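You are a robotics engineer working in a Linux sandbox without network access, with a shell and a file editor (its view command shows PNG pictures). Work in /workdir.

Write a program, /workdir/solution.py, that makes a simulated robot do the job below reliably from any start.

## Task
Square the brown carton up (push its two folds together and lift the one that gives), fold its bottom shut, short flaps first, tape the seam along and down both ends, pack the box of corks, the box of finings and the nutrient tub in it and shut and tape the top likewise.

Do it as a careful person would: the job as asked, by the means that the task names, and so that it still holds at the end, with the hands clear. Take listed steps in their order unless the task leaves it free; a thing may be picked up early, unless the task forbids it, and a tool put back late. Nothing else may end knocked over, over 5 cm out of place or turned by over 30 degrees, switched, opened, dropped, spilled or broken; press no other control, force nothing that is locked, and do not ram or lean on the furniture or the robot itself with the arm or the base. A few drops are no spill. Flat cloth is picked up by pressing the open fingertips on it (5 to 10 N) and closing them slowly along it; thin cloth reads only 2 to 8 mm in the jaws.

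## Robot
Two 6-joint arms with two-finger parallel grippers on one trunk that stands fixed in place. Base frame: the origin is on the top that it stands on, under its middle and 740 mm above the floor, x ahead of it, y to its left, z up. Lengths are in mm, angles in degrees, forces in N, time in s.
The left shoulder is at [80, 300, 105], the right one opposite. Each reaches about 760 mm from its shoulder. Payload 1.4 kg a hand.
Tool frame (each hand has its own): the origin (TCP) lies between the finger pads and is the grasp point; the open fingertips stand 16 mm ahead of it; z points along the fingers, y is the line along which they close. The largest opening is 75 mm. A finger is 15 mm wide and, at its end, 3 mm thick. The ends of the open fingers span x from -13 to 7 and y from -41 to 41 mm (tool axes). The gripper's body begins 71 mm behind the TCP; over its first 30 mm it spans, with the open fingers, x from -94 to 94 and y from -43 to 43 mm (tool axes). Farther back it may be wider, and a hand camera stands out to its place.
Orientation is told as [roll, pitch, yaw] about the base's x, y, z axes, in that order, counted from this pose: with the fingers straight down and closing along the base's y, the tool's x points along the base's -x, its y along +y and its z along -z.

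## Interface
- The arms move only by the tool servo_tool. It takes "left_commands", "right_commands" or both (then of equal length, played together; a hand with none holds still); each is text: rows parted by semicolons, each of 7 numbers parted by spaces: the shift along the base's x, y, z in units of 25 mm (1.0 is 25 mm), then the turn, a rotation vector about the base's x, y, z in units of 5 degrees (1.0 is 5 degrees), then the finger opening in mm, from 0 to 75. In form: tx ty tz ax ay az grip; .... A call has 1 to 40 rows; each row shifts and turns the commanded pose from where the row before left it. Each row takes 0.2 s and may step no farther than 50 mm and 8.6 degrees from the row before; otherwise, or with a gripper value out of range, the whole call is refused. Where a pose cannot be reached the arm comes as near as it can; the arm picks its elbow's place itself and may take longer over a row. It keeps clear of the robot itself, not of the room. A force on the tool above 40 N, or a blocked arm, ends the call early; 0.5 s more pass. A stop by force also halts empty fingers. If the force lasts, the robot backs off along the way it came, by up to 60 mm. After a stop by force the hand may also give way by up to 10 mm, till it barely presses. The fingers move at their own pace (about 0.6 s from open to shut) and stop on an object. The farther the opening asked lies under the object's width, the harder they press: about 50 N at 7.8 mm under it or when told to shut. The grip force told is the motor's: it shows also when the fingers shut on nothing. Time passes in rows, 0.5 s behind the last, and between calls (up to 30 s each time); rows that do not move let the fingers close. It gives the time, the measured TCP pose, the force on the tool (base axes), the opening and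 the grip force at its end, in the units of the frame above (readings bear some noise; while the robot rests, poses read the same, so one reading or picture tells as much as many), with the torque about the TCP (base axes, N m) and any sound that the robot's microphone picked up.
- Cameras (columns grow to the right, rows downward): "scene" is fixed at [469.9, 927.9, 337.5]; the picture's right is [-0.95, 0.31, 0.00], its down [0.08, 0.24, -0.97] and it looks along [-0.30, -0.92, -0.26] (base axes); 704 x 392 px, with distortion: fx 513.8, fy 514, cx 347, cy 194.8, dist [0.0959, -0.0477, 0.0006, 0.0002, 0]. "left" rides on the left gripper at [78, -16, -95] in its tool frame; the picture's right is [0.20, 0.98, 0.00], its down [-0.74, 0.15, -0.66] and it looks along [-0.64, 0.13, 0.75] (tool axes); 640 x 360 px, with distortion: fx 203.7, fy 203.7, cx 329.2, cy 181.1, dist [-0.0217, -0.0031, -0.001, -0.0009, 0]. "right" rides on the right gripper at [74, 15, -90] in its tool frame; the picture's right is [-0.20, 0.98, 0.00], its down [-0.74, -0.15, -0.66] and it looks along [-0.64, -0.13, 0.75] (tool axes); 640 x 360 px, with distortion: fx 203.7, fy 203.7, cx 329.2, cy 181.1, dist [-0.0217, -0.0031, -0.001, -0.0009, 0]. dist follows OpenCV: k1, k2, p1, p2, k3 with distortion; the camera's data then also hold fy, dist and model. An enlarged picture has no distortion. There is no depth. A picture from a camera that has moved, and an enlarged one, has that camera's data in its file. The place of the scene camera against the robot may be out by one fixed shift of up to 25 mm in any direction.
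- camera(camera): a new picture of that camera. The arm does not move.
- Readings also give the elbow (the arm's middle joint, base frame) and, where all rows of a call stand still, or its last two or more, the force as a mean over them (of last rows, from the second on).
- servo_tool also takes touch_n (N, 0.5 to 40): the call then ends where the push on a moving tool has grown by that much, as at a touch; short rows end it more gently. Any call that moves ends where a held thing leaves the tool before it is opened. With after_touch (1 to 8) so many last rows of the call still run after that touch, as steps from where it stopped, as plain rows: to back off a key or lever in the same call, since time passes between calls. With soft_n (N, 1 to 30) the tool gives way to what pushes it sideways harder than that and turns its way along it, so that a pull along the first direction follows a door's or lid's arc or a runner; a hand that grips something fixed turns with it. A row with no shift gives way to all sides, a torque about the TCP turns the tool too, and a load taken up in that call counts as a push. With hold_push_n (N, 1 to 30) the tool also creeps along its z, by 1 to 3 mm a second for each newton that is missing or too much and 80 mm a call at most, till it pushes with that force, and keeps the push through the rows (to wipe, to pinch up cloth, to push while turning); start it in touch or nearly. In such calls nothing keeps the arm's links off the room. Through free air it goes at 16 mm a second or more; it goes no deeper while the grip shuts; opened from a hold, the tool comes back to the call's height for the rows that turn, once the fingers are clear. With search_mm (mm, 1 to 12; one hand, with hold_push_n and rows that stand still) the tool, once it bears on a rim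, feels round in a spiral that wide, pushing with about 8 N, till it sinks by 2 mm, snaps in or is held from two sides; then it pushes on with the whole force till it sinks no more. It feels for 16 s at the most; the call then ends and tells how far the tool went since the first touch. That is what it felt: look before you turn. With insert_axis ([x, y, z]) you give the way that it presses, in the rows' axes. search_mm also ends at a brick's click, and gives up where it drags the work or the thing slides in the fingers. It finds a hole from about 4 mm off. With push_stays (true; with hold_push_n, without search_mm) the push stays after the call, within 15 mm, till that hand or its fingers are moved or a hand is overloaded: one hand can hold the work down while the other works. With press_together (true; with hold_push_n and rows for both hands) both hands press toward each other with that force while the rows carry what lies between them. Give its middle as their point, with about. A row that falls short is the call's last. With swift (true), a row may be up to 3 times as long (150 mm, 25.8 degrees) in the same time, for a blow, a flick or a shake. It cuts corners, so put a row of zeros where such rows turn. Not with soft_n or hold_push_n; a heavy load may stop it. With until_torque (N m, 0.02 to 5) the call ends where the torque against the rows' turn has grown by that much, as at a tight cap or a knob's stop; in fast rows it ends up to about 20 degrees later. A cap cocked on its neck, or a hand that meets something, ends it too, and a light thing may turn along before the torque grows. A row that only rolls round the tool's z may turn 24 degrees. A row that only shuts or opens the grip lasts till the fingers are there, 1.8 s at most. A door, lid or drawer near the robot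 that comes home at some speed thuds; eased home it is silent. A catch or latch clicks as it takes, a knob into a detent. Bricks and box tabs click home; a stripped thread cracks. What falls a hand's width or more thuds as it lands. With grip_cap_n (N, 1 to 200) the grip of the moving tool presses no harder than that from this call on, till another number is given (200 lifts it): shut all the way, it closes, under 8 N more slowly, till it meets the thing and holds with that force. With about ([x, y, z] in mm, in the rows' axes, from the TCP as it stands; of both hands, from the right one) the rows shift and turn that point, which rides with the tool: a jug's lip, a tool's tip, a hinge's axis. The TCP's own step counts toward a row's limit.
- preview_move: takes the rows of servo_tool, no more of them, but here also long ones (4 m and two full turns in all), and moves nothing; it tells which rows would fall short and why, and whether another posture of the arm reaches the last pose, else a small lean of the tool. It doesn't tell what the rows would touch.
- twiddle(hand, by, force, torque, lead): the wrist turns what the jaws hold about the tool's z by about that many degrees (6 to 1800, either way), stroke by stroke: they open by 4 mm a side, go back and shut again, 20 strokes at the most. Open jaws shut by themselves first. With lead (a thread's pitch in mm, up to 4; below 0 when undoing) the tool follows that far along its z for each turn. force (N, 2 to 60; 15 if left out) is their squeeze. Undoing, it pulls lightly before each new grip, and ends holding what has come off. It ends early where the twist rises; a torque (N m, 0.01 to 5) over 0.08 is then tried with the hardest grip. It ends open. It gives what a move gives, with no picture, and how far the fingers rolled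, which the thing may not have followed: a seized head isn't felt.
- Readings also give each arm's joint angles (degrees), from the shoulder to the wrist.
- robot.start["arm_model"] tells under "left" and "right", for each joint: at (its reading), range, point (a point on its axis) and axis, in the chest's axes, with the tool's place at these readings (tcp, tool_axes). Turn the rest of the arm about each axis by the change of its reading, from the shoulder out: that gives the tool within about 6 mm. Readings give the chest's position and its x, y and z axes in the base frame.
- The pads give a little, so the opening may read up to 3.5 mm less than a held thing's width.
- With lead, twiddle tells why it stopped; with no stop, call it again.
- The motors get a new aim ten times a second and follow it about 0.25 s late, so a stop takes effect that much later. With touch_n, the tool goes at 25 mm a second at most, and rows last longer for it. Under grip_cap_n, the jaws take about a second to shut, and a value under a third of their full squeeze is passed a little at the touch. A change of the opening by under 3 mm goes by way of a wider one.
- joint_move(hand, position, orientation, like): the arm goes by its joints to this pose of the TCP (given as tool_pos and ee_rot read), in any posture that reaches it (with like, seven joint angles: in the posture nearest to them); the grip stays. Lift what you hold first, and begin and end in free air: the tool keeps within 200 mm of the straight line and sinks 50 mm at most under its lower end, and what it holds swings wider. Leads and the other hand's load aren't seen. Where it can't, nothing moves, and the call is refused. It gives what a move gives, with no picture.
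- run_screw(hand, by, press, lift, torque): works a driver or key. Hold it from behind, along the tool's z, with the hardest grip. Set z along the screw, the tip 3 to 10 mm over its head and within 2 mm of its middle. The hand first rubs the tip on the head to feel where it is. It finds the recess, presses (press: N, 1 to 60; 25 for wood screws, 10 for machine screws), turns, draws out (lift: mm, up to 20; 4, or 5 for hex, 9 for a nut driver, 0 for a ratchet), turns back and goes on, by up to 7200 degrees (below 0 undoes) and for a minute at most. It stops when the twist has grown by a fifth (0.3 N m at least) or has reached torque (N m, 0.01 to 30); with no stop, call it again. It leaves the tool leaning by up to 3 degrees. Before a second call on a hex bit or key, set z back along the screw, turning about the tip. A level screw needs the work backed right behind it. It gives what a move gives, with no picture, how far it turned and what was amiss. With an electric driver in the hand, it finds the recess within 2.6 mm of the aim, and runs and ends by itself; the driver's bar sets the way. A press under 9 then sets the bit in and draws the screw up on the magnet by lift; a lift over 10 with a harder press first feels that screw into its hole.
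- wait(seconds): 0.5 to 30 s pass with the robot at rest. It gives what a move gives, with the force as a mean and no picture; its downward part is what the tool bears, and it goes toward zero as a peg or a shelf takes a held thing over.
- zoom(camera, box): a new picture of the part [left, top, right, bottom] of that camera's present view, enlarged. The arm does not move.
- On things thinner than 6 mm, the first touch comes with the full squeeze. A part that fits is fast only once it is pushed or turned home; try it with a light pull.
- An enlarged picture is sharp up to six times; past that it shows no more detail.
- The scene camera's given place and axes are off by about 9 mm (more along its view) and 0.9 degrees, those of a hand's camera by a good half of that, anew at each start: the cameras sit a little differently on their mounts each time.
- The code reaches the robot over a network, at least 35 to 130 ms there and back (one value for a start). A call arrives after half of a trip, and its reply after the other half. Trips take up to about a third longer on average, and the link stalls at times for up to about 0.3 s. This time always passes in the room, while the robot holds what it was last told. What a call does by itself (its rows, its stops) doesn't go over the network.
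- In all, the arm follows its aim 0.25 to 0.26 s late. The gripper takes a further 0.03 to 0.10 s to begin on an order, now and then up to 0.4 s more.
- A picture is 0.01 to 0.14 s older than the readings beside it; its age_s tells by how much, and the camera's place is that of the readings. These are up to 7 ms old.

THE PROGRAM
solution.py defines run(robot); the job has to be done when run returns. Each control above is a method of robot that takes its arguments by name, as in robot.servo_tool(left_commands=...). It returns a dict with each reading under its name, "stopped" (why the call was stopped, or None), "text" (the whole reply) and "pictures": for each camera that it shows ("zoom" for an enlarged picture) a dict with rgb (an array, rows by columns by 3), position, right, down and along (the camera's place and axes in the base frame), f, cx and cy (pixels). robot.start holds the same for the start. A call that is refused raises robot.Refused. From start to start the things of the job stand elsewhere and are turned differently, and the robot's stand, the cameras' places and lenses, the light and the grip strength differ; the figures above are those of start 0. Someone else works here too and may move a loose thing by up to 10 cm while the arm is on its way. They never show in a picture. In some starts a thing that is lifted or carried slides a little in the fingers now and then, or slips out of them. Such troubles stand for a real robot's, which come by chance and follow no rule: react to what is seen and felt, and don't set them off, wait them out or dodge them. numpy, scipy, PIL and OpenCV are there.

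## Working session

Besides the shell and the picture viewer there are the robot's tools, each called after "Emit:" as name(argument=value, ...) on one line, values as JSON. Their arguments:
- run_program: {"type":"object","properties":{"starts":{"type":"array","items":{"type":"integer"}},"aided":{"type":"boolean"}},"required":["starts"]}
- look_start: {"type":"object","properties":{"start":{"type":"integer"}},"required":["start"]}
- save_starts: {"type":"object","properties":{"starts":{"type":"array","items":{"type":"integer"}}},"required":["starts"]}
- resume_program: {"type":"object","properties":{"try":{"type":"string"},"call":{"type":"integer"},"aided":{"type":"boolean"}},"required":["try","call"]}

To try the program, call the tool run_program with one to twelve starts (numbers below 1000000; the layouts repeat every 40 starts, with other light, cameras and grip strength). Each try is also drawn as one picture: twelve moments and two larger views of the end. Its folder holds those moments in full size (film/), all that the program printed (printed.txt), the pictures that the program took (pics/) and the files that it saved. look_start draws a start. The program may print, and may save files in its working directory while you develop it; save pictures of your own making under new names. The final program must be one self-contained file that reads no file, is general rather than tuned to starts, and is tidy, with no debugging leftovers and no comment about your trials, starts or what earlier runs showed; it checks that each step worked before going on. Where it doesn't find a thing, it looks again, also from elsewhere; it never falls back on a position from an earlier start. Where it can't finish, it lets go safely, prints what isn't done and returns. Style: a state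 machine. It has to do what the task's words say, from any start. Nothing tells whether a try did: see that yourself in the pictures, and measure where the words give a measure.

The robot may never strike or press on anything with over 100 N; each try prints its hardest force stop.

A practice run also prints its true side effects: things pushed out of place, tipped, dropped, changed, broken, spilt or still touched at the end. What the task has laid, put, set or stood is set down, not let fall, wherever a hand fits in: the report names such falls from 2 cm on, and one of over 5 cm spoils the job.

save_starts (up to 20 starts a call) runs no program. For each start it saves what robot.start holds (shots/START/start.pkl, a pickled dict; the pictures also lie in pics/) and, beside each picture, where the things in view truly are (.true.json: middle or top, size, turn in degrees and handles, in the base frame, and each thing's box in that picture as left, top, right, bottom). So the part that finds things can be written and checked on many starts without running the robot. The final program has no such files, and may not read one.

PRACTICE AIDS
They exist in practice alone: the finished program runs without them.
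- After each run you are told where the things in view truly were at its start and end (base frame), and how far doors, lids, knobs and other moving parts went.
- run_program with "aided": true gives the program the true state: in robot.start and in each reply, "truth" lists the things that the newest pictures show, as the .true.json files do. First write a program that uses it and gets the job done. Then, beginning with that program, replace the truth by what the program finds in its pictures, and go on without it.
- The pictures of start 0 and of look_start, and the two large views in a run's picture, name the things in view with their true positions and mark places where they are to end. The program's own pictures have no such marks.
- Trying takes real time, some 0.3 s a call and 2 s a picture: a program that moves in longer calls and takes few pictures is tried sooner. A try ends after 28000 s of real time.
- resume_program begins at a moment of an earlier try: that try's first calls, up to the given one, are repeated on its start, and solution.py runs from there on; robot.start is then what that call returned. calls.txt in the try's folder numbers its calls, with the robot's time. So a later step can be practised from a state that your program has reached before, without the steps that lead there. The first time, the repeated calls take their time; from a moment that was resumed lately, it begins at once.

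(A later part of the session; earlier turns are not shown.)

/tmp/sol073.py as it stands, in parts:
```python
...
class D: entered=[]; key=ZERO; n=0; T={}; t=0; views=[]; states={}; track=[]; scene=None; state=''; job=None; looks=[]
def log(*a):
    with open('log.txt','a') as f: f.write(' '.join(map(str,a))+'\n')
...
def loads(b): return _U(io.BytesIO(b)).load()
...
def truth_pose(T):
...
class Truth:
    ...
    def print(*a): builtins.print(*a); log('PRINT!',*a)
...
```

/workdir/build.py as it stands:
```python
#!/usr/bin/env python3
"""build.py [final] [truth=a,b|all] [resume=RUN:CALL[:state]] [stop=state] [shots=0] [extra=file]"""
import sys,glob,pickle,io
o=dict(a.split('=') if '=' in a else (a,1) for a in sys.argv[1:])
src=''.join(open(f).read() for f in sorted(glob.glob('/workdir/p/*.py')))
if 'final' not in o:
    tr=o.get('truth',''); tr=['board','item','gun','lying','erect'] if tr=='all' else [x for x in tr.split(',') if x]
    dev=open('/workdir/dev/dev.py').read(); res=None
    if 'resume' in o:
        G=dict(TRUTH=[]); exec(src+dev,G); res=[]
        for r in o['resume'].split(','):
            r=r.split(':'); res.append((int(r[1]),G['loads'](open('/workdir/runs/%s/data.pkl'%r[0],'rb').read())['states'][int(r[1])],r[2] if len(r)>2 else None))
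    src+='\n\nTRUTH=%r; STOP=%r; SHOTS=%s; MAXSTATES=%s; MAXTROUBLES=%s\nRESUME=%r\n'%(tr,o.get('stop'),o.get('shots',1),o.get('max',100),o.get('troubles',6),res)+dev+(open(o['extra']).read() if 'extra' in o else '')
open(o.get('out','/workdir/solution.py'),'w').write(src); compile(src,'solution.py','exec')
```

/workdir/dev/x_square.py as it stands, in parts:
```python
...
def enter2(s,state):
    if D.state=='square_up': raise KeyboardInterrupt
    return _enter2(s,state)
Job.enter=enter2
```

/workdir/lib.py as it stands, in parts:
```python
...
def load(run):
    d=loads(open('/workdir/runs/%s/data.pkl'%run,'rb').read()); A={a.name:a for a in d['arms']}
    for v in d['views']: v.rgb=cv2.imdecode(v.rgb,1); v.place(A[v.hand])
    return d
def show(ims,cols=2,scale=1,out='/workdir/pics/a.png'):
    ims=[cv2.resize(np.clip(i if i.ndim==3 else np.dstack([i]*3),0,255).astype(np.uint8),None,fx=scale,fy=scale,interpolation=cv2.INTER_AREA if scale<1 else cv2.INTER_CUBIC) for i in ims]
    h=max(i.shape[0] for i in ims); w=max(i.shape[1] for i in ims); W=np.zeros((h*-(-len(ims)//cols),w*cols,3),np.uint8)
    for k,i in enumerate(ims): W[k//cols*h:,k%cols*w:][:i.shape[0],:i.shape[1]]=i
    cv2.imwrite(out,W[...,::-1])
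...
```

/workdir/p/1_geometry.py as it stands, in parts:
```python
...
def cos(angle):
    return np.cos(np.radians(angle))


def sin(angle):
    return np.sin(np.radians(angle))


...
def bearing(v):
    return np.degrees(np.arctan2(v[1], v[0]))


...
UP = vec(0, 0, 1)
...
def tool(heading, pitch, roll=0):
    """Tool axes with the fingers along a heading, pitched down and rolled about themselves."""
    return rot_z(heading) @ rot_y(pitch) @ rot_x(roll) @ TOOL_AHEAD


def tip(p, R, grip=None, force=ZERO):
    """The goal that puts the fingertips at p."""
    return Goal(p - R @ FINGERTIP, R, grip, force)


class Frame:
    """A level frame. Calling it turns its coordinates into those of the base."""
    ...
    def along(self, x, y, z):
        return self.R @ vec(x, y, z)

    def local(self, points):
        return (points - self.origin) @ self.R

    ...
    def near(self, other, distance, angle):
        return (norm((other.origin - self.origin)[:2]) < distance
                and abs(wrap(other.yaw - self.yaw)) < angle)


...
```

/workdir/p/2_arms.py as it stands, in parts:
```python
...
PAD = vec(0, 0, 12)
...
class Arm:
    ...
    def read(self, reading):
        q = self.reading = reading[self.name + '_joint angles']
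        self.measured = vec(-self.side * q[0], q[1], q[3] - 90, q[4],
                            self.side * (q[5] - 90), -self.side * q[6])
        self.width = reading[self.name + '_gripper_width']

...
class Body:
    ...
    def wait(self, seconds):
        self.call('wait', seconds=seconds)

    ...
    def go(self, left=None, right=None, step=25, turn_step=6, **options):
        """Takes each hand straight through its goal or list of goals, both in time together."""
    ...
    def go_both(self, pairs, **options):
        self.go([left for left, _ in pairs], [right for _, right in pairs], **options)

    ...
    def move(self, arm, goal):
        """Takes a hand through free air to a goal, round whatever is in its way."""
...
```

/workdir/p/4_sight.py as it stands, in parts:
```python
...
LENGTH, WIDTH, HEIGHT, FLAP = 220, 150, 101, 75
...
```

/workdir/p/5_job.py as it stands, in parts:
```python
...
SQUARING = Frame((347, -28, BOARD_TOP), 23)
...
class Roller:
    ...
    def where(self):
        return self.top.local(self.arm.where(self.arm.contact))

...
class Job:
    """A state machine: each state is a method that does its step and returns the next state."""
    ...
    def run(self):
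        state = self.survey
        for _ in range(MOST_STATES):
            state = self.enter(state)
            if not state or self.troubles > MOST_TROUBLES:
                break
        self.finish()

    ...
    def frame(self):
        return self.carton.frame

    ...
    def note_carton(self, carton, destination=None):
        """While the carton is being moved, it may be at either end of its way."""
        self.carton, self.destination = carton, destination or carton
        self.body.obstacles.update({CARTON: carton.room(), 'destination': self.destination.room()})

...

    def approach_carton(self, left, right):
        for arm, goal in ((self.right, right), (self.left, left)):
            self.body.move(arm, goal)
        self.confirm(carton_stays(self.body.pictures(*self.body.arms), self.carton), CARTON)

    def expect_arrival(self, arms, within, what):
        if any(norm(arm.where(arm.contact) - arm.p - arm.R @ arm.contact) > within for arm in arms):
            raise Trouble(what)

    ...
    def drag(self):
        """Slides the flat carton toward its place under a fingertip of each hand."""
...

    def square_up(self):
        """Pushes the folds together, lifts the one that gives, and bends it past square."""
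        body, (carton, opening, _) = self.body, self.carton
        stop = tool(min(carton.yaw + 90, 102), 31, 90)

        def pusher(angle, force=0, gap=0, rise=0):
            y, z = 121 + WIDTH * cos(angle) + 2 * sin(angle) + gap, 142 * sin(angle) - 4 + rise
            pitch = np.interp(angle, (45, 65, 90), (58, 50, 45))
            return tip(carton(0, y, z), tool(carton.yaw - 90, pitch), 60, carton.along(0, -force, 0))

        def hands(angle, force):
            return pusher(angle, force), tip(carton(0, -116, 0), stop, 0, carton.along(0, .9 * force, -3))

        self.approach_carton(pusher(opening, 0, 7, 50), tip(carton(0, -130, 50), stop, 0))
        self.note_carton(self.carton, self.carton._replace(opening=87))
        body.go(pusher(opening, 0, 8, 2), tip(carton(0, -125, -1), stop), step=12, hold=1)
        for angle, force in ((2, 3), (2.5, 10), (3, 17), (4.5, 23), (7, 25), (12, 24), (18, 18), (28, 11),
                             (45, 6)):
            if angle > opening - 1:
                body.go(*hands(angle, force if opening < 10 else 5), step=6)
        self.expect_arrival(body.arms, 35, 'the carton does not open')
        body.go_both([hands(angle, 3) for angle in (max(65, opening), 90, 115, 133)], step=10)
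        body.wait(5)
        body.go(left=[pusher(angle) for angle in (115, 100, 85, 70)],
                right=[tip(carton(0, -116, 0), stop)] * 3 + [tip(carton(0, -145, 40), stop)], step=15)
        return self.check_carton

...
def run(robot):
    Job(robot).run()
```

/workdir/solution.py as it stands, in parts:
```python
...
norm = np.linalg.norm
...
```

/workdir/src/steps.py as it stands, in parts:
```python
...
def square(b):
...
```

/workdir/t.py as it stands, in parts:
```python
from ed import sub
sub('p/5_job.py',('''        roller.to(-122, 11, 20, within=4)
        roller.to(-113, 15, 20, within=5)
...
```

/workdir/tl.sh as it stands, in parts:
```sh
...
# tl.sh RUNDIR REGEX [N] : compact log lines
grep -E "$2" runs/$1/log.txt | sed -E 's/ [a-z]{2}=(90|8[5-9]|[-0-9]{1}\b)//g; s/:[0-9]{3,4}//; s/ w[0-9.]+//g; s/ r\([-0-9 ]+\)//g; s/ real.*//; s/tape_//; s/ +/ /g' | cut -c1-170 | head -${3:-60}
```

View /workdir/pics/a.png

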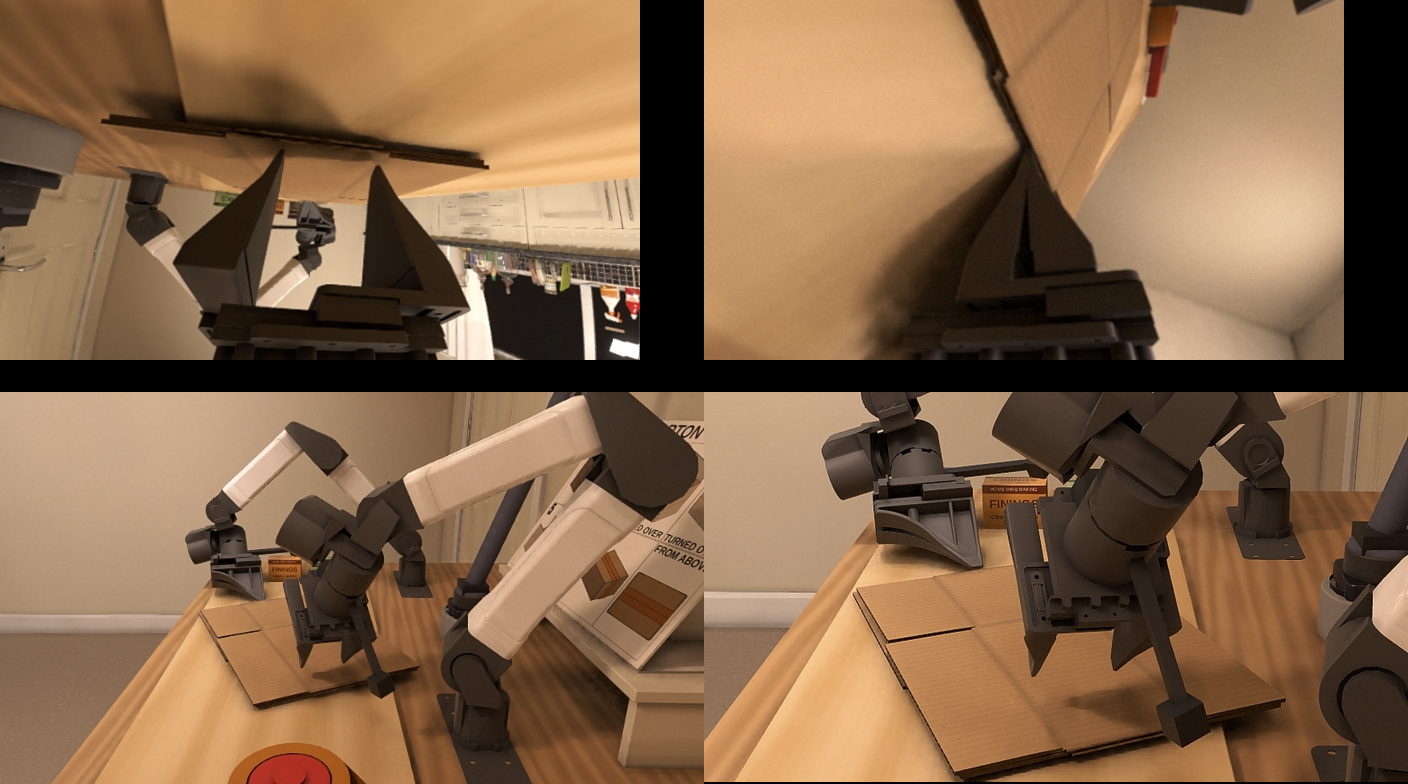

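```bash
cd /workdir; cp runs/077_start6014/solution.py solution.py
```

```text
(no output)
```

Emit:
resume_program(try="075_start6014", call=195, aided=true)

```text
start 6014: the program ran to its end; ended at 358 s after 4 calls; force stops 0; side effects: parcel board is still touched; picture: runs/078_start6014/film.png
truly, at the start (base frame, mm): box of corks middle [239.0, -222.0, 37.0], turned 116.0 degrees; brown carton inside top [348.0, 111.0, 91.0], turned -173.0 degrees; box of finings middle [517.0, -118.0, 28.0], turned 90.0 degrees; nutrient tub middle [343.0, -174.0, 44.0], turned -165.0 degrees; brown carton left bottom flap middle [377.0, 156.0, 20.0], turned to 0.0 degrees (shut 90.0, open 0.0); brown carton front bottom flap middle [342.0, 155.0, 14.0], turned to 0.0 degrees (shut 90.0, open 0.0); packing board middle [323.0, 162.0, 6.0], turned 91.0 degrees; red tape gun middle [312.0, 475.0, 41.0], turned -174.0 degrees; brown carton left wall middle [388.0, 71.0, 20.0], turned to 2.0 degrees (shut 90.0, open 0.0); brown carton back bottom flap middle [193.0, 135.0, 23.0], turned to 0.0 degrees (shut 90.0, open 0.0); brown carton front top flap middle [365.0, -21.0, 14.0], turned to 0.0 degrees (shut 90.0, open 0.0); brown carton left top flap middle [399.0, -13.0, 20.0], turned to 0.0 degrees (shut 90.0, open 0.0); brown carton right bottom flap middle [159.0, 127.0, 16.0], turned to -0.0 degrees (shut 90.0, open 0.0); brown carton back top flap middle [216.0, -41.0, 23.0], turned to 0.0 degrees (shut 90.0, open 0.0); brown carton back wall middle [205.0, 47.0, 23.0], turned to 178.0 degrees (shut 90.0, open 0.0)
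truly, at the end (base frame, mm): brown carton middle [343.0, -31.0, 14.0], turned 115.0 degrees; box of corks middle [248.0, -320.0, 25.0], turned -179.0 degrees; brown carton inside top [384.0, -12.0, 91.0], turned 115.0 degrees; box of finings middle [356.0, -320.0, 28.0], turned -179.0 degrees; nutrient tub middle [443.0, -323.0, 32.0], turned -165.0 degrees; brown carton right wall middle [264.0, 136.0, 16.0], turned to 2.0 degrees (shut 90.0, open 0.0); brown carton left wall middle [358.0, -63.0, 20.0], turned to 2.0 degrees (shut 90.0, open 0.0); packing board middle [323.0, 162.0, 6.0], turned 91.0 degrees; brown carton right bottom flap middle [341.0, 172.0, 16.0], turned to -0.1 degrees (shut 90.0, open 0.0); brown carton left top flap middle [281.0, -99.0, 20.0], turned to 0.4 degrees (shut 90.0, open 0.0); brown carton right top flap middle [188.0, 100.0, 16.0], turned to -0.0 degrees (shut 90.0, open 0.0); brown carton back wall middle [279.0, 104.0, 23.0], turned to 178.0 degrees (shut 90.0, open 0.0); brown carton left bottom flap middle [435.0, -27.0, 20.0], turned to 0.0 degrees (shut 90.0, open 0.0); brown carton back bottom flap middle [360.0, 142.0, 23.0], turned to 0.5 degrees (shut 90.0, open 0.0); brown carton back top flap middle [199.0, 67.0, 23.0], turned to 0.5 degrees (shut 90.0, open 0.0); brown carton front top flap middle [263.0, -69.0, 14.0], turned to -0.0 degrees (shut 90.0, open 0.0)
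truly, parts that move: brown carton left bottom flap turns from 90 (shut) to 0 (open) degrees: 0 at the start, 0 to 0 on the way, 0 at the end; brown carton front bottom flap turns from 90 (shut) to 0 (open) degrees: 0 at the start, 0 to 0.1 on the way, 0.1 at the end; brown carton left wall turns from 90 (shut) to 0 (open) degrees: 2 at the start, 2 to 2 on the way, 2 at the end; brown carton back bottom flap turns from 90 (shut) to 0 (open) degrees: 0 at the start, 0 to 0.6 on the way, 0.5 at the end; brown carton front top flap turns from 90 (shut) to 0 (open) degrees: 0 at the start, -0.1 to 0.1 on the way, -0 at the end; brown carton left top flap turns from 90 (shut) to 0 (open) degrees: 0 at the start, 0 to 0.5 on the way, 0.4 at the end; brown carton right bottom flap turns from 90 (shut) to 0 (open) degrees: -0 at the start, -0.2 to -0 on the way, -0.1 at the end; brown carton back top flap turns from 90 (shut) to 0 (open) degrees: 0 at the start, 0 to 0.6 on the way, 0.5 at the end
time: 358.0
left_tool_pos: [224.2, 224.2, 34.3]
left_ee_rot: [1.7, -34.7, -65.6]
left_wrist_force: [-0.5, -0.3, 3.4]
left_wrist_torque: [0.02, 0.15, -0.04]
left_gripper_width: 60.1
left_grip_force: 0.2
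left_joint angles: [10.2, -36.7, 0.0, 152.5, 41.3, 63.2, -49.3]
left_elbow: [-76.1, 323.9, 316.9]
right_tool_pos: [396.5, -158.6, 22.5]
right_ee_rot: [59.7, -2.3, 11.5]
right_wrist_force: [-0.1, -0.3, 1.9]
right_wrist_torque: [-0.02, 0.01, 0.02]
right_gripper_width: 0.0
right_grip_force: 14.5
right_joint angles: [1.3, 43.2, 0.0, 88.3, 63.3, 31.4, -19.9]
right_elbow: [261.1, -294.9, 297.1]
left joints allow a turn about the tool's z of: [70.0, -10.0]
right joints allow a turn about the tool's z of: [140.0, -100.0]
```

```bash
cd /workdir; ./build.py final; python3 - <<'E'
exec(open('lib.py').read())
fs=sorted(glob.glob('runs/078_start6014/pics/*.png'))[-4:]
show([cv2.imread(f)[...,::-1] for f in [fs[0],'runs/076_start6014/pics/234_left.png',fs[3],'runs/076_start6014/pics/236_zoom.png']])
E
```

```text
(no output)
```

View /workdir/pics/a.png

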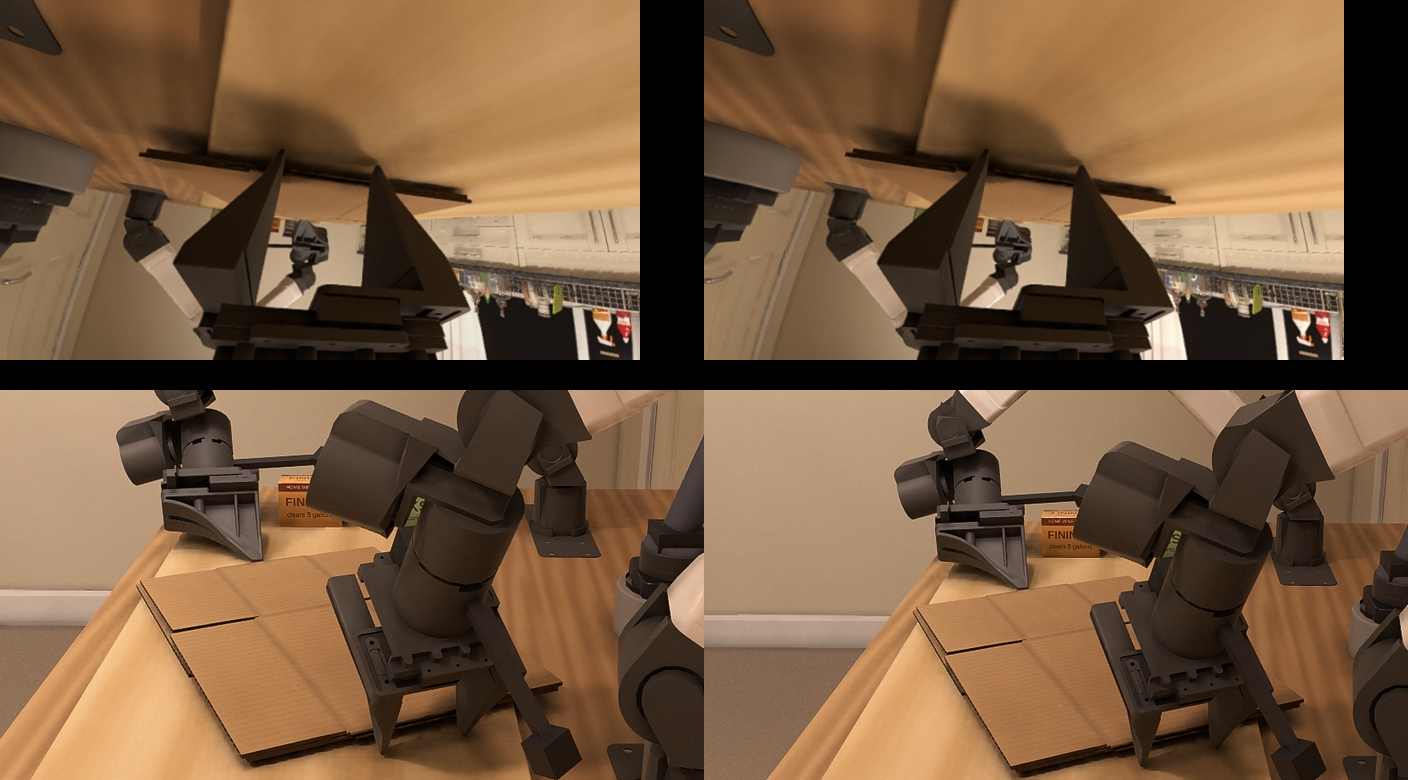

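```bash
cd /workdir; cat > mkprobe.py <<'E'
import re,subprocess,sys
s=open('p/5_job.py').read(); a=s.index('    def square_up'); b=s.index('        self.expect_arrival(body.arms, 35')
t=s[a:b]
t='\n'.join(l[4:] for l in t.split('\n') if 'approach_carton' not in l and 'body.go(pusher(opening, 0, 8, 2)' not in l).replace('def square_up','def probe')
open('dev/x_probe.py','w').write('\n'+t+'    raise KeyboardInterrupt\nJob.probe=probe\n')
subprocess.run(['./build.py','resume=076_start6014:198:probe','extra=dev/x_probe.py'])
E
python3 mkprobe.py; python3 - <<'E'
exec(open('lib.py').read())
d=load('076_start6014'); L,R=d['arms']
for a,q in ((L,[10.2, -36.7, 0.0, 152.5, 41.3, 63.2, -49.3]),(R,[1.3, 43.2, 0.0, 88.3, 63.3, 31.4, -19.9])):
    a.read({a.name+'_joint angles':q,a.name+'_gripper_width':60}); print(a.where(PAD), Frame((343,-31,12),25).local(a.where(PAD)))
r=loads(d['states'][198])[4]; print({k:v for k,v in r.items() if 'pos' in k or 'joint a' in k})
E
```

```text
[228.4 222.4  17.1] [  3.2 278.1   5.1]
[ 398.  -148.3   14.8] [   0.3 -129.5    2.8]
{'left_tool_pos': [221.0, 224.3, 34.1], 'left_joint angles': [10.4, -37.9, 0.0, 153.0, 41.7, 63.3, -48.5], 'right_tool_pos': [396.3, -157.5, 22.7], 'right_joint angles': [1.4, 43.0, 0.0, 88.6, 62.8, 31.5, -19.5], 'chest position': [-0.2, 0.0, 105.0]}
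```

Emit:
resume_program(try="075_start6014", call=195, aided=true)

```text
start 6014: the program ran to its end; ended at 369 s after 9 calls; force stops 0; side effects: parcel is still touched; parcel right is still touched; parcel back is still touched; picture: runs/079_start6014/film.png
truly, at the start (base frame, mm): box of corks middle [239.0, -222.0, 37.0], turned 116.0 degrees; brown carton inside top [348.0, 111.0, 91.0], turned -173.0 degrees; box of finings middle [517.0, -118.0, 28.0], turned 90.0 degrees; nutrient tub middle [343.0, -174.0, 44.0], turned -165.0 degrees; brown carton left bottom flap middle [377.0, 156.0, 20.0], turned to 0.0 degrees (shut 90.0, open 0.0); brown carton front bottom flap middle [342.0, 155.0, 14.0], turned to 0.0 degrees (shut 90.0, open 0.0); packing board middle [323.0, 162.0, 6.0], turned 91.0 degrees; red tape gun middle [312.0, 475.0, 41.0], turned -174.0 degrees; brown carton left wall middle [388.0, 71.0, 20.0], turned to 2.0 degrees (shut 90.0, open 0.0); brown carton back bottom flap middle [193.0, 135.0, 23.0], turned to 0.0 degrees (shut 90.0, open 0.0); brown carton front top flap middle [365.0, -21.0, 14.0], turned to 0.0 degrees (shut 90.0, open 0.0); brown carton left top flap middle [399.0, -13.0, 20.0], turned to 0.0 degrees (shut 90.0, open 0.0); brown carton right bottom flap middle [159.0, 127.0, 16.0], turned to -0.0 degrees (shut 90.0, open 0.0); brown carton back top flap middle [216.0, -41.0, 23.0], turned to 0.0 degrees (shut 90.0, open 0.0); brown carton back wall middle [205.0, 47.0, 23.0], turned to 178.0 degrees (shut 90.0, open 0.0)
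truly, at the end (base frame, mm): brown carton middle [345.0, -35.0, 14.0], turned 114.0 degrees; box of corks middle [248.0, -320.0, 25.0], turned -179.0 degrees; brown carton inside top [386.0, -17.0, 91.0], turned 114.0 degrees; box of finings middle [356.0, -320.0, 28.0], turned -179.0 degrees; nutrient tub middle [443.0, -323.0, 32.0], turned -165.0 degrees; brown carton left wall middle [369.0, -90.0, 72.0], turned to 47.0 degrees (shut 90.0, open 0.0); brown carton right wall middle [279.0, 113.0, 69.0], turned to 47.0 degrees (shut 90.0, open 0.0); brown carton left top flap middle [292.0, -125.0, 72.0], turned to 0.4 degrees (shut 90.0, open 0.0); brown carton left bottom flap middle [447.0, -55.0, 72.0], turned to 0.0 degrees (shut 90.0, open 0.0); brown carton right bottom flap middle [356.0, 148.0, 69.0], turned to -0.1 degrees (shut 90.0, open 0.0); brown carton back wall middle [303.0, 58.0, 127.0], turned to 133.0 degrees (shut 90.0, open 0.0); brown carton right top flap middle [201.0, 79.0, 69.0], turned to -0.0 degrees (shut 90.0, open 0.0); packing board middle [323.0, 162.0, 6.0], turned 91.0 degrees; brown carton back bottom flap middle [384.0, 94.0, 127.0], turned to 0.5 degrees (shut 90.0, open 0.0); brown carton front top flap middle [264.0, -71.0, 14.0], turned to 0.0 degrees (shut 90.0, open 0.0); brown carton front bottom flap middle [426.0, 1.0, 14.0], turned to 0.1 degrees (shut 90.0, open 0.0)
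truly, parts that move: brown carton left bottom flap turns from 90 (shut) to 0 (open) degrees: 0 at the start, 0 to 0 on the way, 0 at the end; brown carton front bottom flap turns from 90 (shut) to 0 (open) degrees: 0 at the start, 0 to 0.1 on the way, 0.1 at the end; brown carton left wall turns from 90 (shut) to 0 (open) degrees: 2 at the start, 2 to 47 on the way, 47 at the end; brown carton back bottom flap turns from 90 (shut) to 0 (open) degrees: 0 at the start, 0 to 0.5 on the way, 0.5 at the end; brown carton front top flap turns from 90 (shut) to 0 (open) degrees: 0 at the start, 0 to 0 on the way, 0 at the end; brown carton left top flap turns from 90 (shut) to 0 (open) degrees: 0 at the start, 0 to 0.4 on the way, 0.4 at the end; brown carton right bottom flap turns from 90 (shut) to 0 (open) degrees: -0 at the start, -0.1 to -0 on the way, -0.1 at the end; brown carton back top flap turns from 90 (shut) to 0 (open) degrees: 0 at the start, 0 to 0.5 on the way, 0.5 at the end
STOPPED at probe
```

```bash
cd /workdir; cut -c1-200 runs/079_start6014/log.txt
```

```text
== 198 <lambda> t=0 real 0 83MB
== 198 probe t=0 real 0 83MB
  199 probe:2379 L(241 211 20) e(11 -4 4) r(-1 -2 -1) w60.1 F(1 -3 0) f(0 1 1) R(394 -140 15) e(-3 -1 1) r(0 1 0) w0.0 F(-1 2 -3) f(4 -6 4) | lw=2 C(344 -36 14) y24   OWN!l 5
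  200 probe:2379 L(242 210 20) e(12 -5 3) r(-1 -2 -1) w60.1 F(4 -9 0) f(-2 6 -2) R(393 -137 16) e(-4 2 2) r(0 1 0) w0.0 F(-4 8 -3) f(5 -9 2) | lw=2 C(344 -35 14) y24   OWN!l 6
  201 probe:2379 L(243 208 26) e(13 -6 8) r(-2 -2 -1) w60.1 F(7 -15 0) f(-5 14 -2) R(392 -135 16) e(-5 3 2) r(1 1 0) w0.0 F(-7 14 -3) f(7 -15 1) | lw=4 C(344 -35 14) y24   OWN!l 6
  202 probe:2379 L(245 207 31) e(15 -7 10) r(-2 -3 -1) w60.1 F(10 -21 0) f(-8 18 -3) R(391 -134 16) e(-6 5 3) r(1 1 0) w0.0 F(-9 19 -3) f(8 -19 3) | lw=6 C(345 -35 14) y24   OWN!l 6
  203 probe:2379 L(247 206 39) e(16 -8 11) r(-2 -4 -1) w60.1 F(11 -23 0) f(-9 21 -1) R(391 -133 16) e(-6 5 3) r(1 1 0) w0.0 F(-10 20 -3) f(6 -19 2) | lw=8 C(345 -35 14) y24   OWN!l 7
  204 probe:2379 L(248 204 52) e(17 -8 12) r(-2 -4 -1) w60.1 F(10 -22 0) f(-9 20 0) R(391 -133 16) e(-6 5 3) r(1 1 0) w0.0 F(-9 20 -3) f(10 -21 3) | lw=14 C(345 -35 14) y24   OWN!l 7
  205 probe:2379 L(250 200 70) e(17 -9 16) r(-3 -4 -1) w60.1 F(8 -16 0) f(-7 16 2) R(392 -135 16) e(-5 4 2) r(1 1 0) w0.0 F(-7 15 -3) f(3 -15 3) | lw=21 C(345 -35 14) y24   OWN!l 8
  206 probe:2379 L(254 190 93) e(17 -10 16) r(-3 -4 -1) w59.7 F(5 -10 0) f(-5 11 1) R(392 -137 16) e(-4 2 2) r(1 1 0) w0.0 F(-4 9 -3) f(6 -10 1) | lw=31 C(345 -35 14) y24   OWN!l 10
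  207 probe:2379 L(261 166 123) e(13 -10 12) r(-3 -3 -1) w60.1 F(3 -5 0) f(-3 7 1) R(393 -137 15) e(-4 1 1) r(0 0 0) w0.0 F(-2 5 -3) f(2 -5 2) | lw=47 C(345 -35 14) y24   OWN!l 14
PRINT! STOPPED at probe
```

```bash
cd /workdir; cat > dev/x_probe.py <<'E'

def probe(self):
    body=self.body; first=True; out=[]
    for dz,presses in ((0,(4,4,2)),(3,(4,4,2)),(6,(4,4,2)),(-4,(4,4,2)),(3,(7,7,4)),(6,(7,7,4)),(-4,(7,7,4)),(3,(0,0,0)),(6,(0,0,0))):
        if not first:
            for _ in range(2):
                body.wait(.5); p,R,a,c=truth_pose(D.T); F=Frame((*p[:2],12),bearing(R[:,0])); self.note_carton(self.carton._replace(frame=F,opening=2))
                if not F.near(SQUARING,14,4) and not _: self.drag()
        carton=Frame(self.frame.origin+dz*UP,self.frame.yaw); stop = tool(min(carton.yaw + 90, 102), 31, 90)
        def pusher(angle, force=0, gap=0, rise=0, press=0):
            y, z = 121 + WIDTH * cos(angle) + 2 * sin(angle) + gap, 142 * sin(angle) - 4 + rise
            pitch = np.interp(angle, (45, 65, 90), (58, 50, 45))
            return tip(carton(0, y, z), tool(carton.yaw - 90, pitch), 60, carton.along(0, -force, -press))
        def hands(angle, force, press=0):
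            return pusher(angle, force, press=press), tip(carton(0, -116, -dz), stop, 0, carton.along(0, .9 * force, -3))
        if not first:
            body.move(self.right,tip(carton(0, -130, 50), stop, 0)); body.move(self.left,pusher(2, 0, 7, 50))
        first=False; log('TRIAL',dz,presses)
        body.go(pusher(2, 0, 8, 2, presses[0]), tip(carton(0, -125, -1-dz), stop), step=12, hold=1)
        for (angle, force),press in zip(((2, 3), (2.5, 10), (3, 17), (4.5, 23), (7, 25)),presses+(0,0)):
            body.go(*hands(angle, force, press), step=6)
        body.go_both([hands(2,3),(pusher(2,0,12,2),tip(carton(0,-128,0),stop)),(pusher(2,0,12,50),tip(carton(0,-130,50),stop))],step=8)
    raise KeyboardInterrupt
Job.probe=probe
E
./build.py resume=076_start6014:198:probe extra=dev/x_probe.py
```

```text
(no output)
```

Emit:
resume_program(try="075_start6014", call=195, aided=true)

```text
start 6014: the program ran to its end; ended at 558 s after 122 calls; force stops 0; side effects: none; picture: runs/080_start6014/film.png
truly, at the start (base frame, mm): box of corks middle [239.0, -222.0, 37.0], turned 116.0 degrees; brown carton inside top [348.0, 111.0, 91.0], turned -173.0 degrees; box of finings middle [517.0, -118.0, 28.0], turned 90.0 degrees; nutrient tub middle [343.0, -174.0, 44.0], turned -165.0 degrees; brown carton left bottom flap middle [377.0, 156.0, 20.0], turned to 0.0 degrees (shut 90.0, open 0.0); brown carton front bottom flap middle [342.0, 155.0, 14.0], turned to 0.0 degrees (shut 90.0, open 0.0); packing board middle [323.0, 162.0, 6.0], turned 91.0 degrees; red tape gun middle [312.0, 475.0, 41.0], turned -174.0 degrees; brown carton left wall middle [388.0, 71.0, 20.0], turned to 2.0 degrees (shut 90.0, open 0.0); brown carton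 back bottom flap middle [193.0, 135.0, 23.0], turned to 0.0 degrees (shut 90.0, open 0.0); brown carton front top flap middle [365.0, -21.0, 14.0], turned to 0.0 degrees (shut 90.0, open 0.0); brown carton left top flap middle [399.0, -13.0, 20.0], turned to 0.0 degrees (shut 90.0, open 0.0); brown carton right bottom flap middle [159.0, 127.0, 16.0], turned to -0.0 degrees (shut 90.0, open 0.0); brown carton back top flap middle [216.0, -41.0, 23.0], turned to 0.0 degrees (shut 90.0, open 0.0); brown carton back wall middle [205.0, 47.0, 23.0], turned to 178.0 degrees (shut 90.0, open 0.0)
truly, at the end (base frame, mm): brown carton middle [326.0, 14.0, 14.0], turned 110.0 degrees; box of corks middle [248.0, -320.0, 25.0], turned -179.0 degrees; brown carton inside top [368.0, 29.0, 91.0], turned 110.0 degrees; box of finings middle [356.0, -320.0, 28.0], turned -179.0 degrees; nutrient tub middle [443.0, -323.0, 32.0], turned -165.0 degrees; brown carton right wall middle [264.0, 189.0, 16.0], turned to 2.0 degrees (shut 90.0, open 0.0); brown carton back wall middle [276.0, 155.0, 23.0], turned to 178.0 degrees (shut 90.0, open 0.0); brown carton right top flap middle [184.0, 160.0, 16.0], turned to 0.0 degrees (shut 90.0, open 0.0); brown carton right bottom flap middle [344.0, 217.0, 16.0], turned to 0.0 degrees (shut 90.0, open 0.0); brown carton back top flap middle [192.0, 126.0, 23.0], turned to 0.4 degrees (shut 90.0, open 0.0); packing board middle [323.0, 162.0, 6.0], turned 91.0 degrees; brown carton left wall middle [338.0, -19.0, 20.0], turned to 2.0 degrees (shut 90.0, open 0.0); brown carton back bottom flap middle [359.0, 185.0, 23.0], turned to 0.4 degrees (shut 90.0, open 0.0); brown carton left bottom flap middle [418.0, 10.0, 20.0], turned to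 0.0 degrees (shut 90.0, open 0.0); brown carton left top flap middle [258.0, -47.0, 20.0], turned to 0.4 degrees (shut 90.0, open 0.0); brown carton front bottom flap middle [410.0, 44.0, 14.0], turned to 0.1 degrees (shut 90.0, open 0.0)
truly, parts that move: brown carton left bottom flap turns from 90 (shut) to 0 (open) degrees: 0 at the start, 0 to 0 on the way, 0 at the end; brown carton front bottom flap turns from 90 (shut) to 0 (open) degrees: 0 at the start, 0 to 0.1 on the way, 0.1 at the end; brown carton left wall turns from 90 (shut) to 0 (open) degrees: 2 at the start, 2 to 9.7 on the way, 2 at the end; brown carton back bottom flap turns from 90 (shut) to 0 (open) degrees: 0 at the start, 0 to 0.5 on the way, 0.4 at the end; brown carton front top flap turns from 90 (shut) to 0 (open) degrees: 0 at the start, 0 to 0.3 on the way, 0 at the end; brown carton left top flap turns from 90 (shut) to 0 (open) degrees: 0 at the start, 0 to 0.4 on the way, 0.4 at the end; brown carton right bottom flap turns from 90 (shut) to 0 (open) degrees: -0 at the start, -0.1 to -0 on the way, 0 at the end; brown carton back top flap turns from 90 (shut) to 0 (open) degrees: 0 at the start, 0 to 0.5 on the way, 0.4 at the end
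STOPPED at probe
```

```bash
cd /workdir; grep -v "drag\|#" runs/080_start6014/log.txt | grep "TRIAL\|F(\|PRINT\|>>" | sed -E 's/probe:[0-9]+//; s/ w[0-9.]+//; s/R\(.*\|/|/; s/ r\([^)]*\)//; s/ +/ /g' | cut -c1-110
```

```text
TRIAL 0 (4, 4, 2)
 199 L(228 222 17) e(1 0 -1) F(0 0 -4) f(1 0 7) | lw=2 C(343 -31 14) y25 OWN!l 3
 200 L(228 217 17) e(-2 2 1) F(1 -3 -4) f(-2 6 9) | lw=2 C(343 -31 14) y25 OWN!l 5
 201 L(235 211 18) e(5 -3 1) F(4 -9 -4) f(-4 5 0) | lw=2 C(343 -32 14) y25 OWN!l 6
 202 L(237 210 20) e(7 -5 2) F(7 -15 -2) f(-5 13 -4) | lw=2 C(343 -32 14) y25 OWN!l 6
 203 L(239 208 27) e(9 -6 6) F(10 -21 0) f(-9 20 -3) | lw=5 C(343 -32 14) y25 OWN!l 6
 204 L(240 207 36) e(10 -7 8) F(11 -23 0) f(-9 21 -1) | lw=8 C(343 -32 14) y24 OWN!l 7
TRIAL 3 (4, 4, 2)
 210 L(214 226 17) e(-11 3 -3) F(0 0 -4) f(-3 2 10) | lw=2 C(344 -32 14) y25 OWN!l 2
 211 L(224 219 16) e(-4 4 -2) F(1 -3 -4) f(-3 5 9) | lw=2 C(344 -32 14) y25 OWN!l 4
 212 L(233 212 19) e(5 -3 -1) F(4 -9 -4) f(-1 6 -2) | lw=2 C(343 -30 14) y24 OWN!l 6
 213 L(236 211 22) e(7 -4 1) F(7 -15 -2) f(-5 11 -3) | lw=2 C(343 -30 14) y24 OWN!l 6
 214 L(238 209 30) e(9 -6 5) F(10 -21 0) f(-8 18 -2) | lw=5 C(344 -30 14) y24 OWN!l 6
 215 L(240 209 38) e(11 -6 7) F(11 -23 0) f(-9 19 0) | lw=8 C(344 -30 14) y24 OWN!l 6
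TRIAL 6 (4, 4, 2)
 221 L(207 239 17) e(-13 3 -6) F(0 0 -4) f(-3 -1 5) | lw=2 C(336 -19 14) y24 OWN!l 0
 222 L(222 228 18) e(-1 -1 -4) F(1 -3 -4) f(0 1 1) | lw=2 C(336 -19 14) y24 OWN!l 1
 223 L(227 225 19) e(3 -4 -3) F(4 -9 -4) f(-2 6 -1) | lw=2 C(336 -18 14) y23 OWN!l 2
 224 L(227 223 24) e(4 -6 0) F(7 -15 -2) f(-6 12 -2) | lw=3 C(336 -18 14) y23 OWN!l 2
 225 L(230 222 31) e(7 -7 4) F(9 -21 0) f(-7 16 -3) | lw=6 C(336 -18 14) y23 OWN!l 2
 226 L(231 220 40) e(7 -8 6) F(10 -23 0) f(-8 19 -2) | lw=9 C(336 -18 14) y23 OWN!l 2
TRIAL -4 (4, 4, 2)
 241 L(222 237 16) e(-11 2 3) F(0 0 -4) f(-4 0 16) | lw=2 C(344 -24 14) y23 OWN!l 16
 242 L(231 231 15) e(-6 4 3) F(1 -3 -4) f(-3 4 8) | lw=2 C(344 -24 14) y23 OWN!l 17
 243 L(237 225 17) e(0 -2 4) F(4 -9 -4) f(-5 8 8) | lw=2 C(342 -19 14) y22 OWN!l 18
 244 L(238 223 18) e(1 -5 4) F(7 -16 -2) f(-7 16 1) | lw=2 C(342 -20 14) y23 OWN!l 18
 245 L(240 222 21) e(3 -5 3) F(9 -21 0) f(-8 18 -2) | lw=2 C(343 -20 14) y22 OWN!l 18
 246 L(242 220 28) e(4 -6 4) F(10 -23 0) f(-8 22 -3) | lw=4 C(343 -20 14) y22 OWN!l 18
TRIAL 3 (7, 7, 4)
 252 L(219 239 18) e(-17 1 -2) F(0 0 -7) f(-3 0 11) | lw=2 C(343 -21 14) y22 OWN!l 21
 253 L(221 236 16) e(-18 6 -2) F(1 -3 -7) f(-4 2 5) | lw=2 C(343 -21 14) y22 OWN!l 21
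 254 L(234 229 18) e(-4 -2 -2) F(4 -9 -7) f(-3 6 3) | lw=2 C(340 -15 14) y22 OWN!l 22
 255 L(236 228 19) e(-3 -3 -2) F(6 -16 -4) f(-6 11 -1) | lw=2 C(340 -15 14) y22 OWN!l 22
 256 L(241 226 27) e(2 -4 2) F(9 -21 0) f(-8 20 -2) | lw=4 C(341 -16 14) y21 OWN!l 22
 257 L(243 225 34) e(4 -5 3) F(10 -23 0) f(-9 20 -2) | lw=7 C(341 -16 14) y21 OWN!l 22
TRIAL 6 (7, 7, 4)
 263 L(224 247 19) e(-15 3 -5) F(0 0 -7) f(-2 0 10) | lw=2 C(342 -17 14) y21 
 264 L(225 243 18) e(-18 6 -4) F(1 -3 -7) f(-5 6 13) | lw=2 C(342 -17 14) y21 
 265 L(239 232 19) e(-3 -4 -4) F(4 -9 -7) f(-1 6 0) | lw=2 C(340 -14 14) y21 
 266 L(241 231 22) e(-1 -5 -2) F(6 -16 -4) f(-6 10 -2) | lw=2 C(340 -14 14) y20 
 267 L(245 230 31) e(3 -6 3) F(8 -21 0) f(-8 18 -1) | lw=6 C(341 -13 14) y20 
 268 L(249 229 40) e(7 -7 6) F(9 -23 0) f(-8 20 -1) | lw=9 C(342 -14 14) y20 
TRIAL -4 (7, 7, 4)
 283 L(218 235 16) e(-16 2 3) F(0 0 -7) f(-7 1 20) | lw=2 C(348 -24 14) y23 OWN!l 14
 284 L(219 232 16) e(-18 6 4) F(1 -3 -7) f(-9 8 26) | lw=2 C(348 -24 14) y23 OWN!l 15
 285 L(232 226 16) e(-5 0 3) F(4 -9 -7) f(-7 9 12) | lw=2 C(344 -16 14) y23 OWN!l 17
 286 L(236 225 18) e(-1 -1 4) F(7 -16 -4) f(-9 13 5) | lw=2 C(344 -16 14) y23 OWN!l 17
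 287 L(240 223 21) e(3 -3 3) F(9 -21 0) f(-9 16 -3) | lw=2 C(345 -17 14) y22 OWN!l 17
 288 L(241 223 26) e(3 -3 3) F(10 -23 0) f(-9 21 -3) | lw=4 C(345 -17 14) y22 OWN!l 17
TRIAL 3 (0, 0, 0)
 295 L(251 229 24) e(12 -3 5) F(1 -3 0) f(-1 1 2) | lw=2 C(347 -19 14) y23 OWN!l 21
 296 L(254 224 27) e(15 -9 7) F(4 -9 0) f(-3 6 1) | lw=2 C(347 -20 14) y23 OWN!l 21
 297 L(279 189 59) e(40 -43 38) F(7 -16 0) f(0 1 -1) | lw=2 C(327 15 14) y19 OWN!l 21
 298 L(288 172 79) e(48 -60 55) F(9 -21 0) f(0 0 -2) | lw=2 C(327 15 14) y19 OWN!l 21
 299 L(292 163 93) e(52 -68 62) F(10 -23 0) f(0 1 -2) | lw=2 C(327 15 14) y19 OWN!l 21
TRIAL 6 (0, 0, 0)
 315 L(249 229 26) e(11 -3 5) F(1 -3 0) f(-1 1 1) | lw=2 C(345 -22 14) y22 OWN!l 17
 316 L(251 222 29) e(14 -10 7) F(4 -9 0) f(-4 5 -1) | lw=2 C(344 -18 14) y22 OWN!l 18
 317 L(277 186 63) e(39 -45 39) F(7 -16 0) f(0 1 -1) | lw=2 C(326 11 18) y19 OWN!l 18
 318 L(287 170 84) e(50 -61 57) F(9 -21 0) f(0 0 -1) | lw=2 C(325 13 14) y18 OWN!l 18
 319 L(291 162 97) e(53 -69 63) F(10 -23 0) f(0 1 -1) | lw=2 C(325 13 14) y18 OWN!l 18
PRINT! STOPPED at probe
```

```bash
cd /workdir; cat ed.py; python3 - <<'E'
import glob,collections
for f in sorted(glob.glob('runs/07[2345]_*/calls.txt')):
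    L=[l.split() for l in open(f)]; c=collections.Counter(int(float(b[1])-float(a[1])) for a,b in zip(L,L[1:]) if b[3]=='wait')
    c={k:v for k,v in sorted(c.items()) if k>2}
    if c!={3:1,5:2,8:1,10:1}: print(f.split('/')[1],c)
E
python3 - <<'E'
p='/workdir/p/5_job.py'; s=open(p).read()
def sub(a,b):
    global s
    assert s.count(a)==1,a; s=s.replace(a,b)
sub('''        """Pushes the folds together, lifts the one that gives, and bends it past square."""
''','''        """Pushes the folds together, lifts the one that gives, and bends it past square.

        The fingertips press on the board till they bear on the folds, so as not to ride over them.
        """
''')
sub("def pusher(angle, force=0, gap=0, rise=0):","def pusher(angle, force=0, gap=0, rise=0, press=0):")
sub("tool(carton.yaw - 90, pitch), 60, carton.along(0, -force, 0))","tool(carton.yaw - 90, pitch), 60, carton.along(0, -force, -press))")
sub('''            return pusher(angle, force), tip(carton(0, -116, 0), stop, 0, carton.along(0, .9 * force, -3))
''','''            return (pusher(angle, force, press=np.interp(angle, (2.5, 3.5), (4, 0))),
                    tip(carton(0, -116, 0), stop, 0, carton.along(0, .9 * force, -3)))
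''')
sub("body.go(pusher(opening, 0, 8, 2), tip(","body.go(pusher(opening, 0, 8, 3, 4 * (opening < 10)), tip(")
sub('''step=6)
        self.expect_arrival(body.arms, 35, 'the carton does not open')''','''step=6)
                self.expect_arrival(body.arms, 45, 'the carton does not open')''')
open(p,'w').write(s)
E
sed -n 588,618p p/5_job.py; grep -n "def find_carton" -A42 p/4_sight.py; grep -h "find_carton\|find_flat" runs/07[234]_*/log.txt | grep -o " o[0-9]* " | sort | uniq -c
```

```text
def sub(f,*pairs):
    f='/workdir/'+f; s=open(f).read()
    for p in pairs:
        if len(p)==2: assert s.count(p[0])==1,(s.count(p[0]),p[0]); s=s.replace(*p)
        else: a=s.index(p[0]); b=s.index(p[1],a); s=s[:a]+p[2]+s[b:]
    open(f,'w').write(s)
072_start4020 {3: 1, 5: 2, 8: 2, 10: 1}
072_start4028 {3: 1, 5: 3, 8: 1, 10: 1}
073_start5006 {3: 1, 5: 2, 8: 2, 10: 1}
073_start5007 {3: 1, 5: 1, 10: 1}
073_start5018 {}
073_start5022 {3: 1, 5: 2, 8: 2, 10: 1}
073_start5035 {}
074_start5004 {3: 1, 5: 3, 8: 1, 10: 1}
074_start5007 {3: 1, 5: 3, 8: 1, 10: 1}
074_start5011 {3: 1, 5: 2, 8: 3, 10: 1}
074_start5018 {3: 1, 5: 2, 8: 3, 10: 1}
075_start6014 {3: 1, 5: 6, 8: 1, 10: 1}
    def square_up(self):
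        """Pushes the folds together, lifts the one that gives, and bends it past square.

        The fingertips press on the board till they bear on the folds, so as not to ride over them.
        """
        body, (carton, opening, _) = self.body, self.carton
        stop = tool(min(carton.yaw + 90, 102), 31, 90)

        def pusher(angle, force=0, gap=0, rise=0, press=0):
            y, z = 121 + WIDTH * cos(angle) + 2 * sin(angle) + gap, 142 * sin(angle) - 4 + rise
            pitch = np.interp(angle, (45, 65, 90), (58, 50, 45))
            return tip(carton(0, y, z), tool(carton.yaw - 90, pitch), 60, carton.along(0, -force, -press))

        def hands(angle, force):
            return (pusher(angle, force, press=np.interp(angle, (2.5, 3.5), (4, 0))),
                    tip(carton(0, -116, 0), stop, 0, carton.along(0, .9 * force, -3)))

        self.approach_carton(pusher(opening, 0, 7, 50), tip(carton(0, -130, 50), stop, 0))
        self.note_carton(self.carton, self.carton._replace(opening=87))
        body.go(pusher(opening, 0, 8, 3, 4 * (opening < 10)), tip(carton(0, -125, -1), stop), step=12, hold=1)
        for angle, force in ((2, 3), (2.5, 10), (3, 17), (4.5, 23), (7, 25), (12, 24), (18, 18), (28, 11),
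                             (45, 6)):
            if angle > opening - 1:
                body.go(*hands(angle, force if opening < 10 else 5), step=6)
                self.expect_arrival(body.arms, 45, 'the carton does not open')
        body.go_both([hands(angle, 3) for angle in (max(65, opening), 90, 115, 133)], step=10)
        body.wait(5)
        body.go(left=[pusher(angle) for angle in (115, 100, 85, 70)],
                right=[tip(carton(0, -116, 0), stop)] * 3 + [tip(carton(0, -145, 40), stop)], step=15)
        return self.check_carton

382:def find_carton(views, frames):
383-    """The carton near one of some frames, with the angles that its walls and upper flaps have.
384-
385-    Each frame comes with the angles that the long flaps can have in it.
386-    """
387-    matches = []
388-    for frame, span in frames.items():
389-        if frame.origin[2] == BOARD_TOP:
390-            matches += [(search_carton(views, Carton(frame, opening, OPEN), 126, 40, 2), span)
391-                        for opening in (FLAT, 20, 40, 55, 70, 87)]
392-        else:
393-            matches += [(search_carton(views, Carton(frame, 90, flaps), 126, 60, 3), span)
394-                        for flaps in (OPEN, SHORTS_IN, AJAR, SHUT) if flaps.left in span]
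395-    (_, rough), span = max(matches, key=lambda match: match[0].score)
396-    for flap in () if rough.lies else 2 * ('left', 'right', 'far', 'near'):
397-        rough = find_flap(views, rough, flap, span if flap in ('left', 'right') else ANY_FOLD)
398-
399-    def carton_at(pose):
400-        return Carton(rough.at(*pose[:3]).frame, pose[3], Flaps(*pose[4:]))
401-
402-    start = *rough.frame.origin[:2], rough.frame.yaw, rough.opening, *rough.flaps
403-    doubt = (10, 10, 5, rough.opening / 5, .1, .1, .1, .1) if rough.lies else (10, 10, 5, 3, 5, 5, 5, 5)
404-    return carton_at(sure(fit(lambda pose: carton_at(pose).shape(), views, start, doubt, (14, 8, 6, 6)), .24, CARTON))
405-
406-
407-def carton_stays(views, carton):
408-    """Whether close pictures, which show only a part of the carton, fit the place that it had."""
409-    x, y, _ = carton.frame.origin
410-    here = fit_level(carton.at(0, 0, 0).shape(), views, Frame((x, y, 0), carton.frame.yaw), 10)
411-    found = carton.at(*here.pose)
412-    if here.score < .26:
413-        rival = search_carton(views, carton, 112, 15, 4).pose
414-        if evidence(rival.shape(), views, 10) > 1.3 * evidence(found.shape(), views, 10):
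415-            found = rival
416-    return here.score > .12 and found.frame.near(carton.frame, 12, 5)
417-
418-
419-def bare_spots(views, frame):
420-    """How many spots of the seam and of both ends are no deeper in colour than the card beside them."""
421-    spots = [(vec(x, 0, 3), UP) for x in range(-100, 101, 20)] + [
422-        (vec(end * (LENGTH / 2 + 4), 0, -depth), vec(end, 0, 0)) for end in (-1, 1) for depth in (10, 28, 46)]
423-    strips, bare = ((-52, -45, -38), (-12, 7, 12), (38, 45, 52)), 0
424-    brown = {view: view.tones()[..., 1:].sum(2) for view in views}
     43  o1 
     74  o2 
      5  o86 
     72  o87 
     30  o88 
     99  o89 
     36  o90 
     84  o91 
     59  o92 
      4  o93 
```

```bash
cd /workdir; python3 - <<'E'
import glob,re,numpy as np
m=[]
for f in glob.glob('runs/07[0234]_*/log.txt'):
    L=[l for l in open(f) if 'square_up:' in l and 'F(' in l][:9]
    if L: m.append(max(np.linalg.norm([float(x) for x in e.split()]) for l in L for e in re.findall(r' e\(([^)]*)\)',l)))
print(np.round(sorted(m)[-6:]))
E
./build.py final; cp solution.py final_b.py.txt; awk 'length>120' solution.py | wc -l
```

```text
[24. 24. 24. 25. 26. 26.]
0
```

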